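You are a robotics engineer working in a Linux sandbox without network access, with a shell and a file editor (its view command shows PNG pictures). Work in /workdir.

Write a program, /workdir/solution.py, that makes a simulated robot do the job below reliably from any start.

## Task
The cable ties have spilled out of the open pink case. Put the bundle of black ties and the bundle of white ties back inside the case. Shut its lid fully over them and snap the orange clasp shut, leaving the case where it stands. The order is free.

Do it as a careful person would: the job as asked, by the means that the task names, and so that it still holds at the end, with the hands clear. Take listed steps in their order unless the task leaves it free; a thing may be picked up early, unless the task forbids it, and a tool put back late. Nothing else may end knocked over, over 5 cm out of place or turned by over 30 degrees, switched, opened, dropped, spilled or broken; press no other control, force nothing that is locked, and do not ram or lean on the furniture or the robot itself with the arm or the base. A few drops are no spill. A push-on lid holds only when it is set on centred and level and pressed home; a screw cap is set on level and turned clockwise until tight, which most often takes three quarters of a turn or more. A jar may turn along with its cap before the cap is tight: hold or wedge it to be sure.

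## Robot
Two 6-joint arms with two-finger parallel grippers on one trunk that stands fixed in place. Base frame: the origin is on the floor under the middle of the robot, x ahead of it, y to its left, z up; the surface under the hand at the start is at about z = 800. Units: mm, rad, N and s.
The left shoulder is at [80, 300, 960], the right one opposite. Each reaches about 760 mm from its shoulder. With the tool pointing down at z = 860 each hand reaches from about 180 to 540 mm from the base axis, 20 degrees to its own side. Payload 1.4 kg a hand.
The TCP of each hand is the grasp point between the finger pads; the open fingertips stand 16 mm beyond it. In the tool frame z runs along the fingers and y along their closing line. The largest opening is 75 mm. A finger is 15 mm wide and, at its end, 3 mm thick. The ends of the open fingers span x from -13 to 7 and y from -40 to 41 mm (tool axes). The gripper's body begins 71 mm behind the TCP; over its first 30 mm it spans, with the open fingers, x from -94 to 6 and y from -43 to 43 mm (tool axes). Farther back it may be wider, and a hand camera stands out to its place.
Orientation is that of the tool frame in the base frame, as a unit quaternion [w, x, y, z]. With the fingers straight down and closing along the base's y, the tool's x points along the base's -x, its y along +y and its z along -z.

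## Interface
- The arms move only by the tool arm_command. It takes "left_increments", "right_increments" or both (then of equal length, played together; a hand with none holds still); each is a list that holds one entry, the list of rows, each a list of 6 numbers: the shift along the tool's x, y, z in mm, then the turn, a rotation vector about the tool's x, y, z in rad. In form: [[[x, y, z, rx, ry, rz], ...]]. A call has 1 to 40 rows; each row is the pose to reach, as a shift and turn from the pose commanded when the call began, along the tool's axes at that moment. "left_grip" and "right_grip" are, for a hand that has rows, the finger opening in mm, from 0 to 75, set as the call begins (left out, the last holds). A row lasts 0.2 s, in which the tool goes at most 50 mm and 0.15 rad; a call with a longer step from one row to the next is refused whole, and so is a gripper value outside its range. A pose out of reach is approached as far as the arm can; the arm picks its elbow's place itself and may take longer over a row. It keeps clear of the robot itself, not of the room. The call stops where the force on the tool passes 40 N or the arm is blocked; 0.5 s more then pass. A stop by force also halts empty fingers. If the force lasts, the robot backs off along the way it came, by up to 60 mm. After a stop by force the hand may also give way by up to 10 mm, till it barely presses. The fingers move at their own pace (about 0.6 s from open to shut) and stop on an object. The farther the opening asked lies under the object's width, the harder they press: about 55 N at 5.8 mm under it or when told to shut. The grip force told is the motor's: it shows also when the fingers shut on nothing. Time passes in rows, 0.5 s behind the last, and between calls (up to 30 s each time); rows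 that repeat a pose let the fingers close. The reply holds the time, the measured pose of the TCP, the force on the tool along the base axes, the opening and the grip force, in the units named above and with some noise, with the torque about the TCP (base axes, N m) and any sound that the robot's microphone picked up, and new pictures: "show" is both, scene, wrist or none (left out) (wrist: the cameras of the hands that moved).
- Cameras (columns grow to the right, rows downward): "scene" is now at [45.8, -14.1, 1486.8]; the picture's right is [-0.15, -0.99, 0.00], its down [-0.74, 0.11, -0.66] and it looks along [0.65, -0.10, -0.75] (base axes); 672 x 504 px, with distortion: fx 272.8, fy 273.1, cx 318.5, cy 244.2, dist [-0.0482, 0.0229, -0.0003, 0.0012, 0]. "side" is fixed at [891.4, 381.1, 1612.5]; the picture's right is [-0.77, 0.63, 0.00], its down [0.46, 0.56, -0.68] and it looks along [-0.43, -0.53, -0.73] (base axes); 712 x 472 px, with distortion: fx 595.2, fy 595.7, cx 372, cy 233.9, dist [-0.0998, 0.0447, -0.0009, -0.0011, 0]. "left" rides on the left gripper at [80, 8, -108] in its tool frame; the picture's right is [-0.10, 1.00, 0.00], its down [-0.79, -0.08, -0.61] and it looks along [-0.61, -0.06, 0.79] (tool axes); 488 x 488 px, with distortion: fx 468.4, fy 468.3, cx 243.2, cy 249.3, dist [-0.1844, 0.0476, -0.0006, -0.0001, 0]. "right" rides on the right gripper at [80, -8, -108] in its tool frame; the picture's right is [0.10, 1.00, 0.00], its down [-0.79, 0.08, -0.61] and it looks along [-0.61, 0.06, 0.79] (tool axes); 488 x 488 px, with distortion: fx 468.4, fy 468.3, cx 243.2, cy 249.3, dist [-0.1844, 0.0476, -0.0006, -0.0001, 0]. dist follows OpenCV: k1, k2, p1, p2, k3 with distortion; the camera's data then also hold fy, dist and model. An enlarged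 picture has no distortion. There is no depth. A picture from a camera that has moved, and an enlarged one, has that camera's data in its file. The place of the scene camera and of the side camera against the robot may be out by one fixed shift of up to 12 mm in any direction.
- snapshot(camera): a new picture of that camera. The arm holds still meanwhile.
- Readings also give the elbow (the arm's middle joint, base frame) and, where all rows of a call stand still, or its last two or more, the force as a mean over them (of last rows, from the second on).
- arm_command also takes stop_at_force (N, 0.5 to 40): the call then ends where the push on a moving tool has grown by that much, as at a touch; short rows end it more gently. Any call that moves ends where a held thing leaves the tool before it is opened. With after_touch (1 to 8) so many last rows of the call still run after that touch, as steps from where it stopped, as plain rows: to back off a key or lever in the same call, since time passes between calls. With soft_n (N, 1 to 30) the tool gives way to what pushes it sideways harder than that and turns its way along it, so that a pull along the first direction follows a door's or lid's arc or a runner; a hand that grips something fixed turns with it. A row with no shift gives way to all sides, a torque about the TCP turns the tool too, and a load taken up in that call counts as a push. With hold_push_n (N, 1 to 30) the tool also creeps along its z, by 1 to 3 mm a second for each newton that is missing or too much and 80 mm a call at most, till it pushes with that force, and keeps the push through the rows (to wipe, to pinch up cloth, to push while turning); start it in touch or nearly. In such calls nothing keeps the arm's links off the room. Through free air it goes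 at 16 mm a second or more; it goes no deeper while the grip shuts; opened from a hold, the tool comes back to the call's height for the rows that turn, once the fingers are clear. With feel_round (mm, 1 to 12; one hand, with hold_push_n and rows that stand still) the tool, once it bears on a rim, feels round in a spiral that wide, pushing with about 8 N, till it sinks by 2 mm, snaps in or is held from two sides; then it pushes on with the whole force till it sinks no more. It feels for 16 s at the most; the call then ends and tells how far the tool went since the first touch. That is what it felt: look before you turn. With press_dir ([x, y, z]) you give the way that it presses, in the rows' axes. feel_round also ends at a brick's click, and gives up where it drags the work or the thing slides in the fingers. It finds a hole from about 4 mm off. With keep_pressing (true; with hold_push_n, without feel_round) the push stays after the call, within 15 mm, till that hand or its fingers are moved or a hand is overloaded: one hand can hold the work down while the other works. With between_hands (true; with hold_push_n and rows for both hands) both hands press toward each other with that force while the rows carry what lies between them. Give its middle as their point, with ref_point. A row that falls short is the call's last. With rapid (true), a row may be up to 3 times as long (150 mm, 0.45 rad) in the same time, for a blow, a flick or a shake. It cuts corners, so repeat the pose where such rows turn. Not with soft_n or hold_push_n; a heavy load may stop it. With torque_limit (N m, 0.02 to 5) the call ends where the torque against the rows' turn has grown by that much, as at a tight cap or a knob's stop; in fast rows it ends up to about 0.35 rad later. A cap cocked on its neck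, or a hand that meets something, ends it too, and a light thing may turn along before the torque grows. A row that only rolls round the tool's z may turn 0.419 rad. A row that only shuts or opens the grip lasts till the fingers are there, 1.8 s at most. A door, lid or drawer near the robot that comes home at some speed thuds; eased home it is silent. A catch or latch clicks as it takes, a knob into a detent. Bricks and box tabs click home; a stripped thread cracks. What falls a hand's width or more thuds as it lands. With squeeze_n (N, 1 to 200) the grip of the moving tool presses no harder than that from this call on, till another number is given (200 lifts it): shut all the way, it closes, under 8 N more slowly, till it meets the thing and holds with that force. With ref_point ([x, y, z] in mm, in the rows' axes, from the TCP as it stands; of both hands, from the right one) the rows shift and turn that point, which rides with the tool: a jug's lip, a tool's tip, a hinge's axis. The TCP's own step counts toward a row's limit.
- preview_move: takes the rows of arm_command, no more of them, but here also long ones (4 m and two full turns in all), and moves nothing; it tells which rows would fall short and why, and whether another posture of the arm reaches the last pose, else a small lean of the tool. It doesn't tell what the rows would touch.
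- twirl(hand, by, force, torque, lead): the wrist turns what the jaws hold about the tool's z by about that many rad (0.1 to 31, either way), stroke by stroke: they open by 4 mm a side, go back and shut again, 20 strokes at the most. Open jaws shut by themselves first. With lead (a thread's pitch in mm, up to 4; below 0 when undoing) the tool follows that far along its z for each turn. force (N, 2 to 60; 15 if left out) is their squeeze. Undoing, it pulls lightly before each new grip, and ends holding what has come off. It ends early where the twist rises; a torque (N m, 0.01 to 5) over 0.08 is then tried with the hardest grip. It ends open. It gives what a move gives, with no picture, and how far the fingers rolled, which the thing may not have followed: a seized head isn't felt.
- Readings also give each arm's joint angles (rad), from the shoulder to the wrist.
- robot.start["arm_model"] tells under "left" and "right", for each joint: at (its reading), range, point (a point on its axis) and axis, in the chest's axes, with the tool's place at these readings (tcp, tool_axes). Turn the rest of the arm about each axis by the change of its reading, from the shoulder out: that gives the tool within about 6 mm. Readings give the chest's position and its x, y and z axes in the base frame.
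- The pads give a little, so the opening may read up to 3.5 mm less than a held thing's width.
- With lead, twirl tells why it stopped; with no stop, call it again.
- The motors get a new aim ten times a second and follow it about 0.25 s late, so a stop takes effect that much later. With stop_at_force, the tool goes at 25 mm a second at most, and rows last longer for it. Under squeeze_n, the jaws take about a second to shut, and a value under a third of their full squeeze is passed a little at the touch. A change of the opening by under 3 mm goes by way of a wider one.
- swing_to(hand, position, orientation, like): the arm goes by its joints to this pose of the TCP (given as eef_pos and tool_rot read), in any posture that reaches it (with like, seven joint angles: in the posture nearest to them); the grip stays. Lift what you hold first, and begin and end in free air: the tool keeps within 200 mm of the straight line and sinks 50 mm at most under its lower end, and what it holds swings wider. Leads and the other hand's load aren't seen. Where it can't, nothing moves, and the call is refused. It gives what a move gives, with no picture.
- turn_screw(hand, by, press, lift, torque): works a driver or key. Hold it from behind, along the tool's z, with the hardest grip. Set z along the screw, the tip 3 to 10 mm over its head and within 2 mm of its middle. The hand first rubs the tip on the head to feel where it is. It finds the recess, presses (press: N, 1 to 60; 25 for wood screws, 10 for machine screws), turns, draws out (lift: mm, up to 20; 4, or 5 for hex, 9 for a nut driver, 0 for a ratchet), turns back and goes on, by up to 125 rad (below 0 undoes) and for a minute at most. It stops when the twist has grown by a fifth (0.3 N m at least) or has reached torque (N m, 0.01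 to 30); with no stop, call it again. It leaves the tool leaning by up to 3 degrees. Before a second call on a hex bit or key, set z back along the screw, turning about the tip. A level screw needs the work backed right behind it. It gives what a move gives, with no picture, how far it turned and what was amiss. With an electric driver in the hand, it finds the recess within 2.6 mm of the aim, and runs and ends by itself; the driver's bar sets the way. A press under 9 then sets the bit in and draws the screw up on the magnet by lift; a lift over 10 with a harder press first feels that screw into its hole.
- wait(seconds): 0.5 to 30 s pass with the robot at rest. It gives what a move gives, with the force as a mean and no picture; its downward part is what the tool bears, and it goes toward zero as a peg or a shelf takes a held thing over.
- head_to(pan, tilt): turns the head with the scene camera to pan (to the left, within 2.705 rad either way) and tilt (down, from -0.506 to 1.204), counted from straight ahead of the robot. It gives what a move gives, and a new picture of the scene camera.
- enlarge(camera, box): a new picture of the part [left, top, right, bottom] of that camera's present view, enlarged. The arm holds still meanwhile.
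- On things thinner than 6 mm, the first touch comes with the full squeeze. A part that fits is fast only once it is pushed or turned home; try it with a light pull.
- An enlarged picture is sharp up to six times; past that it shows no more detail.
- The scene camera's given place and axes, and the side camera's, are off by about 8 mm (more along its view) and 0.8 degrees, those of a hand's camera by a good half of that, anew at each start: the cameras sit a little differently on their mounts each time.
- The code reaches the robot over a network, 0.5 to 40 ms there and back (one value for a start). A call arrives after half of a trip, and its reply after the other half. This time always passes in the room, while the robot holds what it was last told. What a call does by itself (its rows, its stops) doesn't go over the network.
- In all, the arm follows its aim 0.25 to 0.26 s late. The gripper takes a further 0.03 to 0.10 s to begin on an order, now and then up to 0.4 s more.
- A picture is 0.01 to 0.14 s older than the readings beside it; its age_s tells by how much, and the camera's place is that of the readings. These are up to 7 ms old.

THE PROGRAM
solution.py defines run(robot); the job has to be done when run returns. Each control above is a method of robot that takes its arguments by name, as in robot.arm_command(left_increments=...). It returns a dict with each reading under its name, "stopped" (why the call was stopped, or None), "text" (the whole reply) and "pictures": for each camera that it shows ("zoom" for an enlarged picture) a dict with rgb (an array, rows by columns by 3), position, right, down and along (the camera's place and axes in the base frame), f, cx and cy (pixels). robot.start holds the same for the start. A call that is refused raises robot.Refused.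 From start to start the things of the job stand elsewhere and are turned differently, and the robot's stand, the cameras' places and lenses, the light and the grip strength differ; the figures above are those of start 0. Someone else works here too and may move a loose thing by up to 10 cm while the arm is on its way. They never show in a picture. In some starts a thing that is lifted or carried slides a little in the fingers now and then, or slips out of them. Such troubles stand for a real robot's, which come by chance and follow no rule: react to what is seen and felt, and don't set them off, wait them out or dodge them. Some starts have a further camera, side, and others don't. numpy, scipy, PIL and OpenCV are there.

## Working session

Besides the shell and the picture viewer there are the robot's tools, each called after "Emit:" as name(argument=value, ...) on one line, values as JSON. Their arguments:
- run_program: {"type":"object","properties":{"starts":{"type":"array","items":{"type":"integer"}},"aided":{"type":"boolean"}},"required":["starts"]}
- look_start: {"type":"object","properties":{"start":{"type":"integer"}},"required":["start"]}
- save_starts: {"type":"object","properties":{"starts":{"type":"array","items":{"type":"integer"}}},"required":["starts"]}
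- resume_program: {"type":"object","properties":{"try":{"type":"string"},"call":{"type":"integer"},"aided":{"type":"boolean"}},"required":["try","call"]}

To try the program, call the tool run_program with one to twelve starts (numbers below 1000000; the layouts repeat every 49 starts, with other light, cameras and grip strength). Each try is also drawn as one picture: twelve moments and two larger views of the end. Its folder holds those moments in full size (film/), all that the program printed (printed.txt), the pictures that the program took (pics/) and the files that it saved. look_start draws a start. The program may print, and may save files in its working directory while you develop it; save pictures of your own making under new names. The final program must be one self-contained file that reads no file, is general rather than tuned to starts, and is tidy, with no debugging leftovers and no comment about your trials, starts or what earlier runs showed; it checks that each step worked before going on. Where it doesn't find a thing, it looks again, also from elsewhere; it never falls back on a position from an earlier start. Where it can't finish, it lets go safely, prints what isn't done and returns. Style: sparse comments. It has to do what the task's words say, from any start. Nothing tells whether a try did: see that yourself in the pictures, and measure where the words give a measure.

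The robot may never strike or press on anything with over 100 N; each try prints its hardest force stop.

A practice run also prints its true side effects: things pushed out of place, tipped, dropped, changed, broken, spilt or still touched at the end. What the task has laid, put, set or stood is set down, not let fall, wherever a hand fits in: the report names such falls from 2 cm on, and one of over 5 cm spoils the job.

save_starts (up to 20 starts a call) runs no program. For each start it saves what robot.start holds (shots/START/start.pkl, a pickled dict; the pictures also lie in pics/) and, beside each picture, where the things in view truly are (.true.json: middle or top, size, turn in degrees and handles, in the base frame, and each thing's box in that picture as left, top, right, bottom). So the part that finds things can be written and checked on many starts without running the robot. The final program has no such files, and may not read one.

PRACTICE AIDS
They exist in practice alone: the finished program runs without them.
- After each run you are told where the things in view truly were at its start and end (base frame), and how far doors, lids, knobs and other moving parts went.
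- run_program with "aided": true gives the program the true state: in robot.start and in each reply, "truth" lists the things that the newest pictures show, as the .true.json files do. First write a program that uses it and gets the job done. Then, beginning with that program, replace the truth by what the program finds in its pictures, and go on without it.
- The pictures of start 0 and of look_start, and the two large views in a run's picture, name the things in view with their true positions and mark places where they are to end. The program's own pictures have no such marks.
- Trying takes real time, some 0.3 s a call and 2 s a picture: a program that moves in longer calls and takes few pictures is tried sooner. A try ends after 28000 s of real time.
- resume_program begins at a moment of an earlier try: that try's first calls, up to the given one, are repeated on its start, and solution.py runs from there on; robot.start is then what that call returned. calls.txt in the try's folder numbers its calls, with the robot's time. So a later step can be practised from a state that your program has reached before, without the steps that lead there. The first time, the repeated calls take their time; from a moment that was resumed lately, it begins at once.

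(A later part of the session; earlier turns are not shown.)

Emit:
run_program(starts=[47], aided=true)

```text
start 47: the program ran to its end; ended at 132 s after 46 calls; force stops 0; side effects: none; picture: runs/014_start47/film.png
truly, at the start (base frame, mm): black cable tie bundle middle [354.0, 138.0, 806.0], turned -9.0 degrees; pink case middle [433.0, -98.0, 818.0], turned 9.0 degrees; white cable tie bundle middle [629.0, 35.0, 806.0], turned 53.0 degrees; pink case lid middle [421.0, -16.0, 889.0], turned to 110.0 degrees (shut 0.0, open 110.0); orange case clasp middle [544.0, -81.0, 815.0], turned to 70.0 degrees (shut 0.0, open 70.0); green pen middle [342.0, 257.0, 804.0], turned -110.0 degrees; wound stator middle [420.0, -429.0, 824.0], turned 178.0 degrees; wound stator middle [464.0, -430.0, 861.0], turned -92.0 degrees; wound stator middle [508.0, -429.0, 898.0], turned 179.0 degrees; wound stator middle [508.0, -430.0, 824.0], turned -89.0 degrees; wound stator middle [552.0, -429.0, 861.0], turned 179.0 degrees; wound stator middle [552.0, -431.0, 935.0], turned 180.0 degrees; slotted stator middle [372.0, 500.0, 836.0], turned -149.0 degrees; wound stator middle [419.0, -521.0, 861.0], turned -88.0 degrees; wound stator middle [375.0, -522.0, 824.0], turned 179.0 degrees; tally book middle [594.0, 223.0, 804.0], turned -172.0 degrees
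truly, at the end (base frame, mm): black cable tie bundle middle [354.0, 138.0, 806.0], turned -9.0 degrees; pink case middle [415.0, -124.0, 818.0], turned 2.0 degrees; white cable tie bundle middle [629.0, 35.0, 806.0], turned 53.0 degrees; pink case lid middle [416.0, -125.0, 841.0], turned to -0.0 degrees (shut 0.0, open 110.0); orange case clasp middle [527.0, -120.0, 819.0], turned to 52.5 degrees (shut 0.0, open 70.0); green pen middle [342.0, 257.0, 804.0], turned -110.0 degrees; slotted stator middle [372.0, 500.0, 836.0], turned -149.0 degrees; tally book middle [594.0, 223.0, 804.0], turned -172.0 degrees; wound stator middle [508.0, -429.0, 898.0], turned 179.0 degrees; black-grip vice lever middle [808.0, -50.0, 930.0], turned to 0.0 degrees (shut 0.0, open 100.0); wound stator middle [552.0, -429.0, 861.0], turned 179.0 degrees; wound stator middle [552.0, -431.0, 935.0], turned 180.0 degrees; wound stator middle [464.0, -430.0, 861.0], turned -92.0 degrees; wound stator middle [508.0, -430.0, 824.0], turned -89.0 degrees; wound stator middle [596.0, -429.0, 898.0], turned -88.0 degrees; wound stator middle [596.0, -429.0, 824.0], turned -90.0 degrees
truly, parts that move: pink case lid turns from 0 (shut) to 110 (open) degrees: 110 at the start, -0 to 110 on the way, -0 at the end; orange case clasp turns from 0 (shut) to 70 (open) degrees: 70 at the start, 48.3 to 70 on the way, 52.5 at the end; black-grip vice lever turns from 0 (shut) to 100 (open) degrees: 0 at the start, 0 to 0 on the way, 0 at the end
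look 808 0.88 [0.2 0.  0. ] [109.8  70.3]
look 904 1.0 [0.5 0.7 0. ] [109.6  70.2]
   # 9 None {'heard': 'thud'}
off err [ 0.2 -2.3  0.4] F [-3.8, -0.3, -1.9] gap 0.2 #11 case d[0. 0. 0.] dyaw 0.0 tilt 0 lid -0.0 clasp 70.0
look 308 0.99 [ 1.6 -1.1  0. ] [-0.5 71.6]
pinch 1.2 gap 26.1 0.7 [-1.3 -0.   0.7] #20 case d[0. 0. 0.] dyaw 0.0 tilt 0 lid -0.0 clasp 70.0
    50.0 [-2.3 -0.8 -2.3] 26.1 #21 case d[-1. -1.  0.] dyaw 0.0 tilt 0 lid -0.0 clasp 58.1
    30.0 [-2.7 -1.6 -5.8] 26.1 #22 case d[-5. -2.  0.] dyaw 0.0 tilt 0 lid -0.0 clasp 48.4
released err [-1.9 -0.3 -3. ] F [-3.4, -2.0, -2.4] gap 44.7 #24 case d[-5. -2.  0.] dyaw 0.0 tilt 0 lid -0.0 clasp 48.3
look 180 0.97 [ 0.1 -0.4  0. ] [ 1.1 50.5]
top 0.70 touch err [ 2.2  1.5 45.9] F [-0.7, 0.0, -2.0] gap 44.7 #28 case d[-5. -2.  0.] dyaw 0.0 tilt 0 lid -0.0 clasp 48.3
    [13.8 10.3 19.9] #34 case d[ 13. -14.   0.] dyaw -7.0 tilt 0 lid -0.0 clasp 48.4
    [ 9.6  5.3 13.6] #35 case d[  1. -20.   0.] dyaw -7.0 tilt 0 lid -0.0 clasp 48.4
    [ 6.9  3.4 11. ] #36 case d[-12. -25.   0.] dyaw -6.0 tilt 0 lid -0.0 clasp 48.5
look 200 0.98 [-0.4  0.6  0. ] [ 1.5 50.2]
top 0.50 touch err [ 0.9 -0.8 -2.8] F [7.4, 4.0, -1.2] gap 0.0 #42 case d[-16. -26.   0.] dyaw -6.0 tilt 0 lid -0.0 clasp 52.2
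    [ 0.2 -0.2 -1.9] #43 case d[-17. -26.   0.] dyaw -7.0 tilt 0 lid -0.0 clasp 52.4
    [ 0.8  0.3 -1.7] #44 case d[-18. -26.   0.] dyaw -7.0 tilt 0 lid -0.0 clasp 52.4
    [ 0.1 -0.2  0.3] #45 case d[-18. -26.   0.] dyaw -7.0 tilt 0 lid -0.0 clasp 52.5
```

```bash
cd /workdir && ls && wc -l *.py && cat kin.py
```

```text
arm.py
base0.py
build.py
dev.py
exp1.py
exp2.py
exp3.py
exp4.py
fit0.pkl
fit0.py
fit1.py
kin.py
lay.py
mont.py
pics
pics.py
runs
shots
solution.py
spy.py
start0
summ.py
t1.py
t10.py
t11.py
t12.py
t13.py
t2.py
t3.py
t4.py
t5.py
t6.py
t7.py
t8.py
t9.py
v
vision.py
   130 arm.py
    38 base0.py
    16 build.py
    52 dev.py
    18 exp1.py
    22 exp2.py
    32 exp3.py
    79 exp4.py
   107 fit0.py
    54 fit1.py
   103 kin.py
    10 lay.py
    15 mont.py
     8 pics.py
   678 solution.py
    72 spy.py
    12 summ.py
    34 t1.py
    21 t10.py
    22 t11.py
    11 t12.py
    19 t13.py
    12 t2.py
     9 t3.py
    25 t4.py
    13 t5.py
    25 t6.py
    26 t7.py
    38 t8.py
    13 t9.py
   294 vision.py
  2008 total
import copy
import numpy as np
from scipy.spatial.transform import Rotation as Rot

TABLE = 800.0
UP = np.array([0.0, 0.0, 1.0])
DOWN_TOOL = np.diag([-1.0, 1.0, -1.0])


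def rot(v):
    return Rot.from_rotvec(v).as_matrix()


def rotvec(R):
    return Rot.from_matrix(R).as_rotvec()


def quat_matrix(q):
    return Rot.from_quat([q[1], q[2], q[3], q[0]]).as_matrix()


def unit(v):
    v = np.asarray(v, float)
    return v / np.maximum(np.linalg.norm(v, axis=-1, keepdims=True), 1e-9)


def wrap(a):
    return (a + np.pi) % (2 * np.pi) - np.pi


def dot(a, b):
    return (a * b).sum(-1)


class Kinematics:
    """Closed-form kinematics of one arm, with its lengths taken from the robot's own model."""

    def __init__(self, start, side):
        m = start['arm_model'][side]
        used = [0, 1, 3, 4, 5, 6]
        pts = np.array(m['point'], float)[used] + start['chest position']
        axes = unit(np.array(m['axis'], float)[used])
        at = np.array(m['at'])[used]
        self.low, self.high = np.array(m['range'])[used].T
        self.sign = np.sign(axes[0, 2])
        self.base = np.r_[pts[0, :2], pts[1, 2]]
        self.shoulder = np.linalg.norm(pts[1, :2] - pts[0, :2])
        self.upper, self.fore = np.linalg.norm(np.diff(pts[1:4], axis=0), axis=1)
        wrist = pts[5] + axes[5] * dot(pts[4] - pts[5], axes[5])
        self.link = np.linalg.norm(wrist - pts[3])
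        self.wrist = np.array(m['tool_axes']) @ (wrist - m['tcp'] - start['chest position'])
        self.bend = at[2] - np.arccos(dot(unit(pts[2] - pts[1]), unit(pts[3] - pts[2])))
        self.offset = np.zeros(6)

    def adjusted(self, x):
        other = copy.copy(self)
        other.offset, other.upper, other.fore, other.base = x[:6], self.upper + x[6], self.fore + x[7], self.base + x[8:11]
        return other

    def forward(self, q):
        """TCP, tool axes, and the elbow, forearm end and wrist points."""
        q = q + self.offset
        az = self.sign * q[..., 0]
        out = np.stack([np.cos(az), np.sin(az), 0 * az], -1)
        n = np.cross(UP, out)

        def way(pitch):
            return out * np.sin(pitch)[..., None] + UP * np.cos(pitch)[..., None]

        elbow = self.base + self.shoulder * out + self.upper * way(q[..., 1])
        end = elbow + self.fore * way(q[..., 1] + q[..., 2] - self.bend)
        link = way(q[..., 1] + q[..., 2] + q[..., 3])
        wrist = end + self.link * link
        swing = (self.sign * (q[..., 4] - np.pi / 2))[..., None]
        roll = (self.sign * q[..., 5])[..., None]
        z = link * np.cos(swing) - n * np.sin(swing)
        x0 = np.cross(n, link)
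        x = x0 * np.cos(roll) + np.cross(z, x0) * np.sin(roll)
        R = np.stack([x, np.cross(z, x), z], -1)
        return wrist - R @ self.wrist, R, np.stack([elbow, end, wrist], -2)

    def inverse(self, p, R):
        """Joint angles, and the room (rad) left to the nearest limit; below 0 is out of reach."""
        w = p + R @ self.wrist - self.base
        az = np.arctan2(w[..., 1], w[..., 0])
        out = np.stack([np.cos(az), np.sin(az), 0 * az], -1)
        n = np.cross(UP, out)
        x, z = np.broadcast_to(R[..., 0], w.shape), np.broadcast_to(R[..., 2], w.shape)
        side = np.clip(dot(z, n), -1, 1)
        link = unit(z - n * side[..., None])
        x0 = np.cross(n, link)
        roll = np.arctan2(dot(x, np.cross(z, x0)), dot(x, x0))
        end = w - self.link * link
        r, h = dot(end, out) - self.shoulder, end[..., 2]
        c = (r * r + h * h - self.upper ** 2 - self.fore ** 2) / (2 * self.upper * self.fore)
        elbow = np.arccos(np.clip(c, -1, 1))
        q2 = np.arctan2(r, h) - np.arctan2(self.fore * np.sin(elbow), self.upper + self.fore * np.cos(elbow))
        q3 = elbow + self.bend
        q4 = wrap(np.arctan2(dot(link, out), link[..., 2]) - q2 - q3)
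        q = np.stack([self.sign * az, q2, q3, q4, np.pi / 2 - self.sign * np.arcsin(side), self.sign * roll], -1)
        q = q - self.offset
        room = np.minimum(q - self.low, self.high - q).min(-1) - 0.05
        return q, np.minimum(room, np.where(c < 1, elbow - max(self.offset[2], 0), 1 - c) - 0.25)
```

```bash
cd /workdir && cat vision.py
```

```text
import copy
import cv2
import numpy as np
from kin import *


def solve(residual, sigma, scales=(None,), steps=6):
    """Gauss-Newton for offsets from zero with priors sigma; gives them and their covariance.
    Each scale narrows what counts as an inlier; without one, all residuals count and have a spread of 1."""
    sigma = np.asarray(sigma, float)
    x = np.zeros(len(sigma))
    nudges = np.diag(np.clip(sigma, 1e-3, 1.0) * 0.01)
    for scale in scales:
        for _ in range(steps):
            r = residual(x)
            J = np.stack([(residual(x + n) - r) / n.sum() if s else 0 * r for n, s in zip(nudges, sigma)], 1)
            w = 1 / (1 + (r / scale) ** 2) ** 2 / scale ** 2 if scale else np.ones(len(r))
            prior = np.maximum(sigma, 1e-6) ** -2
            cov = np.linalg.inv(J.T @ (J * w[:, None]) + np.diag(prior))
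            step = -cov @ (J.T @ (w * r) + prior * x)
            x = x + step
            if np.abs(J @ step).mean() < 0.03 * (scale or 1):
                break
    return x, cov


def sample(image, uv):
    uv = uv.astype(np.float32)
    return cv2.remap(image.astype(np.float32), uv[..., 0], uv[..., 1], cv2.INTER_LINEAR)


def ramp(v, low, high):
    return np.clip((v - low) / (high - low), 0, 1)


class View:
    """A picture with its camera, and its pixels sorted by colour."""

    def __init__(self, pic):
        self.rgb = cv2.GaussianBlur(pic['rgb'].astype(np.float32), (0, 0), 0.7)
        self.size = np.array(self.rgb.shape[1::-1])
        self.p = np.array(pic['position'], float)
        self.R = Rot.from_matrix(np.array([pic['right'], pic['down'], pic['along']], float).T).as_matrix()
        self.K = np.array([[pic['f'], 0, pic['cx']], [0, pic.get('fy', pic['f']), pic['cy']], [0, 0, 1]])
        self.dist = np.array(pic.get('dist', np.zeros(5)), float)
        self.hidden = np.zeros(self.rgb.shape[:2], np.uint8)
        r, g, b = np.moveaxis(self.rgb, -1, 0)
        total = r + g + b + 15
        self.blueness, self.redness, self.yellowness = (b - r) / total, (r - g) / total, (g - b) / total
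        self.blue = (self.blueness > 0.125) & (b > g)
        self.warm = (self.redness > 0.06) & (self.blueness < -0.02) & (r > 50)
        self.orange = self.warm & (self.yellowness > 0.08)
        self.light = total / (np.median(total[self.blue]) if self.blue.sum() > 500 else 330)

    def moved(self, turn, shift):
        other = copy.copy(self)
        other.R, other.p = turn @ self.R, self.p + shift
        return other

    def flat(self, uv):
        uv = np.asarray(uv, float).reshape(-1, 1, 2)
        if not len(uv):
            return np.zeros((0, 2))
        return cv2.undistortPointsIter(uv, self.K, self.dist, None, None, (3, 20, 1e-8)).reshape(-1, 2)

    def pixels(self, points):
        c = (np.asarray(points, float) - self.p) @ self.R
        n = c[..., :2] / np.maximum(c[..., 2:], 1.0)
        r2 = np.minimum(dot(n, n), 1.0 if self.dist[0] < -0.12 else 4.0)[..., None]
        k1, k2, p1, p2, k3 = self.dist
        n = n * (1 + r2 * (k1 + r2 * (k2 + r2 * k3)) + 2 * (n @ [p2, p1])[..., None]) + r2 * [p2, p1]
        return np.clip(n * self.K[[0, 1], [0, 1]] + self.K[:2, 2], -9000, 9000)

    def on_plane(self, uv, z):
        n = self.flat(uv)
        rays = np.c_[n, np.ones(len(n))] @ self.R.T
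        return self.p + rays * ((z - self.p[2]) / np.minimum(rays[:, 2:], -0.05))

    def hide(self, solids, grow=9):
        mask = np.zeros_like(self.hidden)
        for v in solids:
            cv2.fillConvexPoly(mask, cv2.convexHull(self.pixels(v).astype(np.int32)), 1)
        self.hidden = self.hidden | cv2.dilate(mask, np.ones((grow, grow), np.uint8))


def outline(view, inside, outside, channel):
    """Sub-pixel points where the one mask borders on the other."""
    mask = cv2.morphologyEx(inside.astype(np.uint8), cv2.MORPH_OPEN, np.ones((3, 3), np.uint8))
    rings = [c[:, 0] for c in cv2.findContours(mask, cv2.RETR_LIST, cv2.CHAIN_APPROX_NONE)[0] if len(c) > 60]
    if not rings:
        return np.zeros((0, 2))
    uv = np.concatenate(rings)
    uv = uv[::max(2, len(uv) // 900)]
    soft = cv2.GaussianBlur(mask.astype(np.float32), (0, 0), 1.5)
    normal = -unit(np.stack([cv2.Sobel(soft, -1, *d)[uv[:, 1], uv[:, 0]] for d in ((1, 0), (0, 1))], -1))
    t = np.arange(-4, 4.1, 0.5)
    across = uv[:, None] + normal[:, None] * t[:, None]
    good = (sample(outside, across)[:, -2:].min(1) > 0.5) & (sample(mask, across)[:, 0] > 0.5)
    good &= view.hidden[uv[:, 1], uv[:, 0]] == 0
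    drop = np.maximum(-np.diff(sample(channel, across), axis=1), 0) ** 2
    offset = drop @ (t[1:] - 0.25) / (drop.sum(1) + 1e-6)
    return view.flat((uv + normal * offset[:, None])[good])


def outside_by(solids, R, t, points):
    """Signed distance of picture points from the joint silhouette of convex solids."""
    best = np.full(len(points), np.inf)
    for v in solids:
        c = v @ R.T + t
        n = c[:, :2] / np.maximum(c[:, 2:], 5)
        hull = n[cv2.convexHull((n * 1000).astype(np.float32), returnPoints=False)[:, 0]]
        edge = np.roll(hull, -1, 0) - hull
        normal = unit(edge[:, ::-1] * [1, -1])
        best = np.minimum(best, (points @ normal.T - dot(hull, normal)).max(1))
    return best


def block(xs, ys, zs):
    return np.array([(x, y, z) for x in xs for y in ys for z in zs], float)


def slab(half_x, half_y, zs, radius, bevels):
    a = np.linspace(0, np.pi / 2, 4)
    layers = ((zs[0], bevels[0]), (zs[0] + bevels[0], 0), (zs[1] - bevels[1], 0), (zs[1], bevels[1]))
    return np.concatenate([np.c_[sx * (half_x - radius + (radius - inset) * np.cos(a)),
                                 sy * (half_y - radius + (radius - inset) * np.sin(a)), z + 0 * a]
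                           for z, inset in layers for sx in (-1, 1) for sy in (-1, 1)])


class Case:
    """The case's own frame: origin on the table under its middle, x toward the clasp, y toward the lid's hinge."""
    HINGE = np.array([0.0, 58.0, 36.0])
    PIVOT = np.array([98.0, 0.0, 16.0])
    LID_OPEN, CLASP_OPEN = np.radians([110, 70])
    BODY = [slab(95, 55, (0, 36), 12, (4.7, 1.3)), block((-64, -36), (56, 60), (34, 38)),
            block((36, 64), (56, 60), (34, 38))]
    LID = [slab(96.5, 56.5, (36.4, 44.6), 3.4, (1.7, 1.7)), block((-17.5, 17.5), (-68.5, -50), (38.6, 43.4)),
           block((90, 103.6), (-14.8, 14.8), (37.4, 42.1))]
    CLASP = [block((96, 100), (-16, 16), (14, 18)), block((98, 108), (-12.7, 12.7), (18.8, 19.6)),
             block((105.5, 108.1), (-12.7, 12.7), (19.6, 47.3)), block((98.8, 108.1), (-12.7, 12.7), (43.4, 47.3))]

    def __init__(self, xy, yaw, lid=LID_OPEN, clasp=CLASP_OPEN):
        self.p, self.yaw, self.lid, self.clasp = np.array([xy[0], xy[1], TABLE]), yaw, lid, clasp
        self.R = rot([0, 0, yaw])

    def changed(self, x):
        return Case(self.p[:2] + x[:2], self.yaw + x[2], self.lid + x[3], self.clasp + x[4])

    def world(self, v):
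        return np.asarray(v, float) @ self.R.T + self.p

    def local(self, v):
        return (v - self.p) @ self.R

    def on_lid(self, v, angle=None):
        turn = rot([-(self.lid if angle is None else angle), 0, 0])
        return self.world((np.asarray(v, float) - self.HINGE) @ turn.T + self.HINGE)

    def on_clasp(self, v, angle=None):
        turn = rot([0, self.clasp if angle is None else angle, 0])
        return self.world((np.asarray(v, float) - self.PIVOT) @ turn.T + self.PIVOT)

    def pink(self):
        return [self.world(v) for v in self.BODY] + [self.on_lid(v) for v in self.LID]

    def orange(self):
        return [self.on_clasp(v) for v in self.CLASP]


class Fit:
    """The case's outline fitted to a picture. camera: how far its turn and place may be off; loose: likewise the
    case's place, turn, lid and clasp. Holds the corrected view and case, and how much outline (mm) agrees."""

    def __init__(self, view, case, camera, loose, scales=(12, 4, 1.2)):
        r, g, b = np.moveaxis(view.rgb, -1, 0)
        rim = outline(view, view.warm, view.blue, r - b)
        seam = outline(view, view.orange, view.warm & ~view.orange, g - b)
        distance = np.linalg.norm(case.p - view.p)

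        def residual(x):
            seen, c = view.moved(rot(x[:3]), x[3:6]), case.changed(x[6:])
            R, t = seen.R.T, -seen.R.T @ seen.p
            clasp = outside_by(c.orange(), R, t, np.r_[rim, seam])
            return distance * np.r_[np.minimum(outside_by(c.pink(), R, t, rim), clasp[:len(rim)]), clasp[len(rim):]]

        near = np.abs(residual(np.zeros(11))) < 6 * scales[0]
        rim, seam = rim[near[:len(rim)]], seam[near[len(rim):]]
        self.view, self.case, self.length, self.share = view, case, 0, 0.0
        if len(rim) >= 30:
            x, cov = solve(residual, [camera[0]] * 3 + [camera[1]] * 3 + [loose[0], *loose], scales)
            miss = np.abs(residual(x))[:len(rim)]
            self.view, self.case, self.cov = view.moved(rot(x[:3]), x[3:6]), case.changed(x[6:]), cov
            self.length = 4 * len(np.unique(np.floor(rim[miss < 1.5] * distance / 4), axis=0))
            self.share = (miss < 1.5).sum() / max(1, (miss < 25).sum())
        self.good = self.length > 170 and self.share > 0.55


def guess_cases(view, lids):
    """Rough poses of the case, best first, from the largest pink patch."""
    pink = view.warm & (view.yellowness < 0.04) & (view.light > 0.45)
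    pink = cv2.morphologyEx(pink.astype(np.uint8), cv2.MORPH_OPEN, np.ones((5, 5), np.uint8))
    count, labels, stats, _ = cv2.connectedComponentsWithStats(cv2.dilate(pink, np.ones((11, 11), np.uint8)))
    if count < 2:
        return []
    patch = (labels == 1 + np.argmax(stats[1:, 4])) & (pink > 0)
    middle = view.on_plane(np.argwhere(patch).mean(0)[::-1], TABLE + 40)[0]
    clasp = cv2.morphologyEx(view.orange.astype(np.uint8), cv2.MORPH_OPEN, np.ones((3, 3), np.uint8)) > 0

    def drawn(solids):
        blank = copy.copy(view)
        blank.hidden = np.zeros_like(view.hidden)
        blank.hide(solids, 1)
        return (blank.hidden > 0) & (view.hidden == 0)

    found = []
    for lid in lids:
        for yaw in np.radians(np.arange(0, 360, 10)):
            case = Case(middle, yaw, lid)
            for _ in range(2):
                mask = drawn(case.pink())
                if mask.any():
                    shift = middle - view.on_plane(np.argwhere(mask).mean(0)[::-1], TABLE + 40)[0]
                    case = Case(case.p + shift, yaw, lid)
            mask = drawn(case.pink())
            reach = drawn([case.world(block((90, 135), (-25, 25), (0, 45)))])
            found.append(((mask & patch).sum() / (mask | patch).sum() + 0.05 * ((reach & clasp).sum() > 15), case))
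    return [c for score, c in sorted(found, key=lambda f: -f[0]) if score > 0.4]


FINGER_RIM = np.array([(7.7, 6.5, -5), (7.7, 2.7, 16), (7.7, 0, 16), (-3, 0, 16), (-21, 0, -4)])


def fingertips(view, tcp, R, gap):
    """Where the two fingertips show in a hand camera's picture; None if they do not stand out."""
    grad = np.stack([cv2.Sobel(view.rgb, -1, 1, 0), cv2.Sobel(view.rgb, -1, 0, 1)], -1) / 8
    shifts = np.stack(np.meshgrid(np.arange(-45, 46.0), np.arange(-45, 46.0)), -1)
    found = []
    for side in (-1, 1):
        corners = view.pixels(tcp + ((FINGER_RIM + [0, gap / 2, 0]) * [1, side, 1]) @ R.T)
        score, count = 0, 0
        for a, b in zip(corners, corners[1:]):
            normal = unit((b - a)[::-1] * [1, -1])
            strength = np.tanh(np.linalg.norm(grad @ normal, axis=-1) / 25)
            strength -= 0.5 * np.tanh(np.linalg.norm(grad @ unit(b - a), axis=-1) / 25)
            for uv in np.linspace(a, b, int(np.linalg.norm(b - a) / 2) + 3)[1:-1]:
                score, count = score + sample(strength, shifts + uv), count + 1
        fine = cv2.resize(score / count, None, fx=5, fy=5, interpolation=cv2.INTER_CUBIC)
        if fine.max() < 0.3:
            return None
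        found.append(corners[2] + (np.array(np.unravel_index(fine.argmax(), fine.shape))[::-1] - 2) / 5 - 45)
    return view.flat(found)


class Bundle:
    HALF, HEIGHT = 69.5, 12.0

    def __init__(self, p, yaw, score=1.0):
        self.p, self.yaw, self.score = np.array(p, float), yaw, score
        self.axis = np.array([np.cos(yaw), np.sin(yaw), 0])

    def points(self, n=7):
        return self.p + np.linspace(-self.HALF, self.HALF, n)[:, None] * self.axis


def bundle_kernel(yaw, cell):
    g = np.arange(-round(88 / cell), round(88 / cell) + 1) * cell
    x, y = np.meshgrid(g, g)
    s, t = np.abs(x * np.cos(yaw) + y * np.sin(yaw)), np.abs(y * np.cos(yaw) - x * np.sin(yaw))
    out = np.maximum(t - (5.0 + 7.5 * s / Bundle.HALF), s - Bundle.HALF)
    inner, ring = ramp(out, 1, -1), ramp(out, 1, 5) * ramp(out, 14, 10)
    return (inner / inner.sum() - ring / ring.sum()).astype(np.float32) / 2


def find_bundle(view, colour, centre, radius, z=TABLE + 6, allowed=None):
    """The best match for a bundle of that colour lying level at height z within radius of centre."""
    grey = ramp(view.blueness, 0.19, 0.11) * ramp(np.abs(view.redness), 0.11, 0.07) * ramp(view.yellowness, 0.2, 0.1)
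    like = grey * (ramp(view.light, 0.75, 0.5) if colour == 'black' else ramp(view.light, 0.85, 1.15))
    evidence = (2 * like - 1) * (view.hidden == 0)

    def match(middle, reach, cell, yaws, allowed=None):
        n, rim = int(reach / cell), round(88 / cell)
        g = np.arange(-n - rim, n + rim + 1) * cell
        grid = np.stack([*np.meshgrid(g + middle[0], g + middle[1]), np.full((len(g),) * 2, z)], -1)
        blur = 0.4 * cell * view.K[0, 0] / np.linalg.norm(np.r_[middle[:2], z] - view.p)
        top = sample(cv2.GaussianBlur(evidence, (0, 0), blur), view.pixels(grid))
        grid = grid[rim:-rim, rim:-rim]
        scores = np.stack([cv2.matchTemplate(top, bundle_kernel(a, cell), cv2.TM_CCORR) for a in yaws])
        if allowed:
            scores[:, ~allowed(grid)] = -1
        k, i, j = np.unravel_index(scores.argmax(), scores.shape)
        return Bundle(grid[i, j], yaws[k], scores.max())

    rough = match(centre, radius, 3.0, np.radians(np.arange(0, 180, 6)), allowed)
    return match(rough.p, 9, 1.0, rough.yaw + np.radians(np.arange(-6, 6.1, 1)))
```

```bash
cd /workdir && cat arm.py build.py spy.py
```

```text
import numpy as np
from vision import *


def between(a, b, shift, turn):
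    """Poses on the straight way from pose a to pose b, without a."""
    d, w = b[0] - a[0], rotvec(a[1].T @ b[1])
    n = int(np.ceil(max(1, np.linalg.norm(d) / shift, np.linalg.norm(w) / turn)))
    t = np.arange(1, n + 1)[:, None] / n
    return a[0] + t * d, a[1] @ rot(t * w)


class Arm:
    """One arm. Its model takes joint readings to poses over the table; its camera keeps that model calibrated."""
    PLAY = np.radians([0.2, 0.75, 0.5, 0.35, 0.22, 0.26])
    # Joint offsets, two link lengths, the shoulder's place, the camera's turn and shift on its mount.
    SPREAD = np.r_[np.radians([1.5, 1.5, 1.5, 3.5, 1.5, 3]), 4, 4, 15, 15, 3, [0.005] * 3, [4] * 3]
    DRIFT = np.r_[np.radians([0, 0.05, 0.05, 0.15, 0.1, 0.1]), 0, 0, 0.3, 0.3, 0.8, [0] * 6]

    def __init__(self, robot, side):
        self.robot, self.side = robot, side
        self.model = self.nominal = Kinematics(robot.start, side)
        self.errors, self.cov, self.looks = np.zeros(17), np.diag(self.SPREAD ** 2), 0
        self.take(robot.start)
        self.aim, self.commanded, self.lead = self.q, self.read, np.zeros(6)

    def take(self, reply):
        self.reply = reply
        self.read = np.array(reply[self.side + '_eef_pos']), quat_matrix(reply[self.side + '_tool_rot'])
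        self.q = self.nominal.inverse(*self.read)[0]
        self.gap = reply[self.side + '_finger_gap']

    def pose(self, q=None):
        return self.model.forward(self.q if q is None else q)[:2]

    def send(self, qs, grip=None, **options):
        """Plays joint vectors as rows. False where the arm was stopped on the way."""
        for first in range(0, len(qs), 40):
            p, R, _ = self.nominal.forward(np.array(qs[first:first + 40]))
            p0, R0 = self.commanded
            call = dict(options, **{self.side + '_increments': [np.c_[(p - p0) @ R0, rotvec(R0.T @ R)].tolist()]})
            if grip is not None:
                call[self.side + '_grip'] = grip
            self.take(self.robot.arm_command(**call))
            self.commanded = p[-1], R[-1]
            if self.reply['stopped'] or any('out of reach' in key for key in self.reply):
                self.aim, self.commanded, self.lead = self.q, self.read, np.zeros(6)
                return False
        return True

    def follow(self, path, pace=40, rest=0, **options):
        """Goes through joint vectors, each joint sent a little ahead to make up for its friction."""
        rows = []
        for q in path:
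            p, R, _ = self.nominal.forward(np.linspace(self.aim, q, 9))
            shift = np.linalg.norm(np.diff(p, axis=0), axis=1).max()
            turn = np.linalg.norm(rotvec(R[:-1].swapaxes(1, 2) @ R[1:]), axis=1).max()
            n = int(np.ceil(8 * max(shift / min(pace, 36), turn / min(pace / 200, 0.11), 0.01)))
            for step in np.linspace(self.aim, q, n + 1)[1:]:
                change = np.clip(4 * (step - self.aim), -self.PLAY, self.PLAY)
                self.lead = np.clip(self.lead + change, np.minimum(self.lead, -self.PLAY), np.maximum(self.lead, self.PLAY))
                self.aim = step
                rows.append(step + self.lead)
        return self.send(rows + rows[-1:] * rest, **options)

    def line(self, p, R=None, **options):
        here = self.pose(self.aim)
        q, room = self.model.inverse(*between(here, (p, here[1] if R is None else R), 36, 0.11))
        return room.min() > -0.06 and self.follow(q, **options)

    def settle(self, within=1.5):
        for _ in range(3):
            if np.linalg.norm(self.pose()[0] - self.pose(self.aim)[0]) < within:
                break
            miss = np.clip(self.aim - self.q, -0.012, 0.012)
            back = miss * self.lead < 0
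            self.lead = np.clip(self.lead + miss * (1 + back), -0.035, 0.035)
            self.send([self.aim + self.lead])

    def grip(self, gap, **options):
        self.send([self.aim + self.lead] * 2, grip=gap, **options)

    def placed(self, view, errors):
        """The hand camera's view, moved to where the model says the camera is."""
        p, R, _ = self.nominal.adjusted(errors).forward(self.q)
        place = p + R @ (self.read[1].T @ (view.p - self.read[0]) + errors[14:])
        return view.moved(R @ rot(errors[11:14]) @ self.read[1].T, place - view.p)

    def update(self, residual, slack=()):
        """Kalman step on the model's errors and on further offsets with spread slack. Gives a surprise score,
        those offsets, and a function that adopts the result."""
        root = np.linalg.cholesky(self.cov + np.diag(self.DRIFT ** 2))
        u, cov = solve(lambda u: residual(self.errors + root @ u[:17], u[17:] * slack), np.ones(17 + len(slack)))
        errors = self.errors + root @ u[:17]

        def adopt():
            self.errors, self.cov, self.model = errors, root @ cov[:17, :17] @ root.T, self.nominal.adjusted(errors)

        return dot(u, u) + (residual(errors, u[17:] * slack) ** 2).sum(), u[17:] * slack, adopt

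    def learn_mount(self, view):
        seen = fingertips(view, *self.read, self.gap) if self.gap > 60 else None
        if seen is not None:
            tips = (FINGER_RIM[2] + [0, self.gap / 2, 0]) * [[1, -1, 1], [1, 1, 1]]

            def residual(errors, _):
                (p, R, _), camera = self.nominal.adjusted(errors).forward(self.q), self.placed(view, errors)
                c = (p + tips @ R.T - camera.p) @ camera.R
                return ((c[:, :2] / c[:, 2:] - seen) * view.K[0, 0]).ravel() / 1.5

            surprise, _, adopt = self.update(residual)
            if surprise < 20:
                adopt()

    def learn_case(self, view, fit, slack):
        """Matches the model to a fit of the case in this hand's picture; gives the case where it then stands."""
        white = np.linalg.inv(np.linalg.cholesky(fit.cov[:6, :6] * 6))

        def residual(errors, x):
            camera, case = self.placed(view, errors), fit.case.changed(np.r_[x, 0, 0])
            return white @ np.r_[rotvec(fit.case.R @ case.R.T @ camera.R @ fit.view.R.T),
                                 fit.case.world(case.local(camera.p)) - fit.view.p]

        for spread in (slack, 60):
            surprise, x, adopt = self.update(residual, np.array([1, 1, 0.005]) * spread)
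            if surprise < 40:
                adopt()
                self.looks += 1
                return fit.case.changed(np.r_[x, 0, 0])
        return None
import sys,re
mods=sys.argv[1:]
head=[];body=[]
for m in mods:
    L=open(m+'.py').read().split('\n'); keep=[]
    for l in L:
        if re.match(r'from \w+ import \*',l): continue
        if re.match(r'(import|from) ',l):
            if l not in head: head.append(l)
            continue
        keep.append(l)
    body.append('\n'.join(keep).strip('\n'))
std=sorted(h for h in head if h.split()[1] in('copy','itertools','math','time','pickle','collections'))
rest=sorted((h for h in head if h not in std),key=lambda h:(h.startswith('from'),h))
doc=open('doc.txt').read() if 'task' in mods else ''
open('solution.py','w').write(doc+'\n'.join(std)+'\n\n'+'\n'.join(rest)+'\n\n'+'\n\n\n'.join(body)+'\n')
import pickle
np.set_printoptions(suppress=True,linewidth=200)
class Spy:
    def __init__(s,robot):
        s.r=robot; s.start=robot.start; s.Refused=robot.Refused; s.T={}; s.n=0; s.log=[('start',{},robot.start)]; s.note(robot.start); s.T0=dict(s.T)
    def note(s,o):
        for t in o.get('truth',[]): s.T[t['name']]=t
    def __getattr__(s,name):
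        def f(**kw):
            o=getattr(s.r,name)(**kw); s.n+=1; s.note(o); s.log.append((name,kw,o)); s.o=o
            extra={k:v for k,v in o.items() if ('sound' in k or 'heard' in k or 'reach' in k)}
            if extra or o.get('stopped'): print('   #',s.n,o.get('stopped'),extra)
            return o
        return f
    def state(s):
        T=s.T; c=T['pink case']; c0=s.T0['pink case']
        return '#%d case d%s dyaw %s tilt %s lid %s clasp %s'%(s.n,np.array(c['centre'])-c0['centre'],c['yaw']-c0['yaw'],c['tilt'],T['pink case lid']['now'],T.get('orange case clasp',{}).get('now'))
    def save(s): pickle.dump(s.log,open('log.pkl','wb'))
def orient(az,tilt,roll,side=0):
    return rot([0,0,az])@rot([0,-tilt,0])@rot([side,0,0])@DOWN_TOOL@rot([0,0,roll])
def scene_case(S):
    v=View(S.start['pictures']['scene'])
    f=max([Fit(v,g,(0.012,9),(30,.3,.1,.1),(15,5,2)) for g in guess_cases(v,[Case.LID_OPEN])[:3]],key=lambda f:f.length*f.share)
    return f.case
def look(a,case,slack=1.5,loose=(0,0,.03,.05)):
    a.send([a.aim+a.lead],show='both'); v=View(a.reply['pictures'][a.side])
    if a.looks<2: a.learn_mount(v)
    f=Fit(a.placed(v,a.errors),case,(0.06,15),loose)
    c=a.learn_case(v,f,slack) if f.good else None
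    print('look',f.length,round(f.share,2),c is not None and (c.p-case.p).round(1),np.degrees([f.case.lid,f.case.clasp]).round(1))
    return c or case
def calibrate(a,case,rolls=(0,.8)):
    az=np.arctan2(*(case.p-a.model.base)[[1,0]])
    a.line(a.pose()[0]+[0,0,90])
    a.follow([a.model.inverse(a.model.base*[1,1,0]+[330,0,1050],orient(0,.5,0))[0]])
    for roll in rolls:
        R=orient(az,.5,roll)
        for dist in (150,170,200,230,260,300):
            p=case.p+[0,0,38]-R@np.array([-0.61,0,0.79])*dist*.6-R[:,2]*dist*.45
            low=min(p[2],(p+R@[80,0,-108])[2],(p+R@[0,40,16])[2],(p+R@[0,-40,16])[2])
            if low>975 and a.model.inverse(p,R)[1]>0.03: break
        else: continue
        a.follow([a.model.inverse(p,R)[0]],rest=1); case=look(a,case)
    return case
def tip_to(S,a,tip,R,label='',joint=False,settle=False,see=True,at=(2,0,16),**kw):
    p=tip-R@np.array(at,float)
    q,room=a.model.inverse(p,R)
    if room<-.05: print('UNREACH',label,room,q); return
    if see and not settle: kw['show']='scene'
    a.follow([q],**kw) if joint else a.line(p,R,**kw)
    if settle:
        a.settle()
        if see: a.send([a.aim+a.lead],show='scene')
    if see: print(label,'err',(a.pose()[0]-p).round(1),'F',a.reply[a.side+'_contact_force'],'gap',a.gap,S.state())
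def shut(S,a,case):
    az=np.arctan2(*(case.p-a.model.base)[[1,0]])
    P=lambda ang,off=0,r=95:case.on_lid([0,58-r,44.6+off],np.radians(ang))
    for t in (.2,.3,.4,.5,.6,.7,.8,.9):
        R=orient(az,t,0)
        if min(a.model.inverse(p-R@[2,0,16],R)[1] for p in (P(110,45)+[0,0,70],P(60),P(30),P(0),P(0,50)))>0: break
    tip_to(S,a,P(110,45)+[0,0,70],R,'above',joint=True,grip=0,see=False)
    tip_to(S,a,P(110,45),R,'behind',see=False,pace=15)
    path=[P(ang,6) for ang in(110,100,90,75,60,45,30,15,8,4,0)]
    a.follow(a.model.inverse(np.array(path)-R@[2,0,16],R)[0],pace=8)
    tip_to(S,a,P(0,0),R,'press',see=False,pace=2)
    tip_to(S,a,P(0,50),R,'off')
    return Case(case.p,case.yaw,0.0)
class Follow:
    def __init__(s,S,case): s.S=S; s.c=case; s.t=S.T['pink case']
    def __call__(s):
        t=s.S.T['pink case']; d=np.array(t['centre'])-s.t['centre']
        return Case(s.c.p+d,s.c.yaw+np.radians(t['yaw']-s.t['yaw']),np.radians(s.S.T['pink case lid']['now']),np.radians(s.S.T['orange case clasp']['now']))
```

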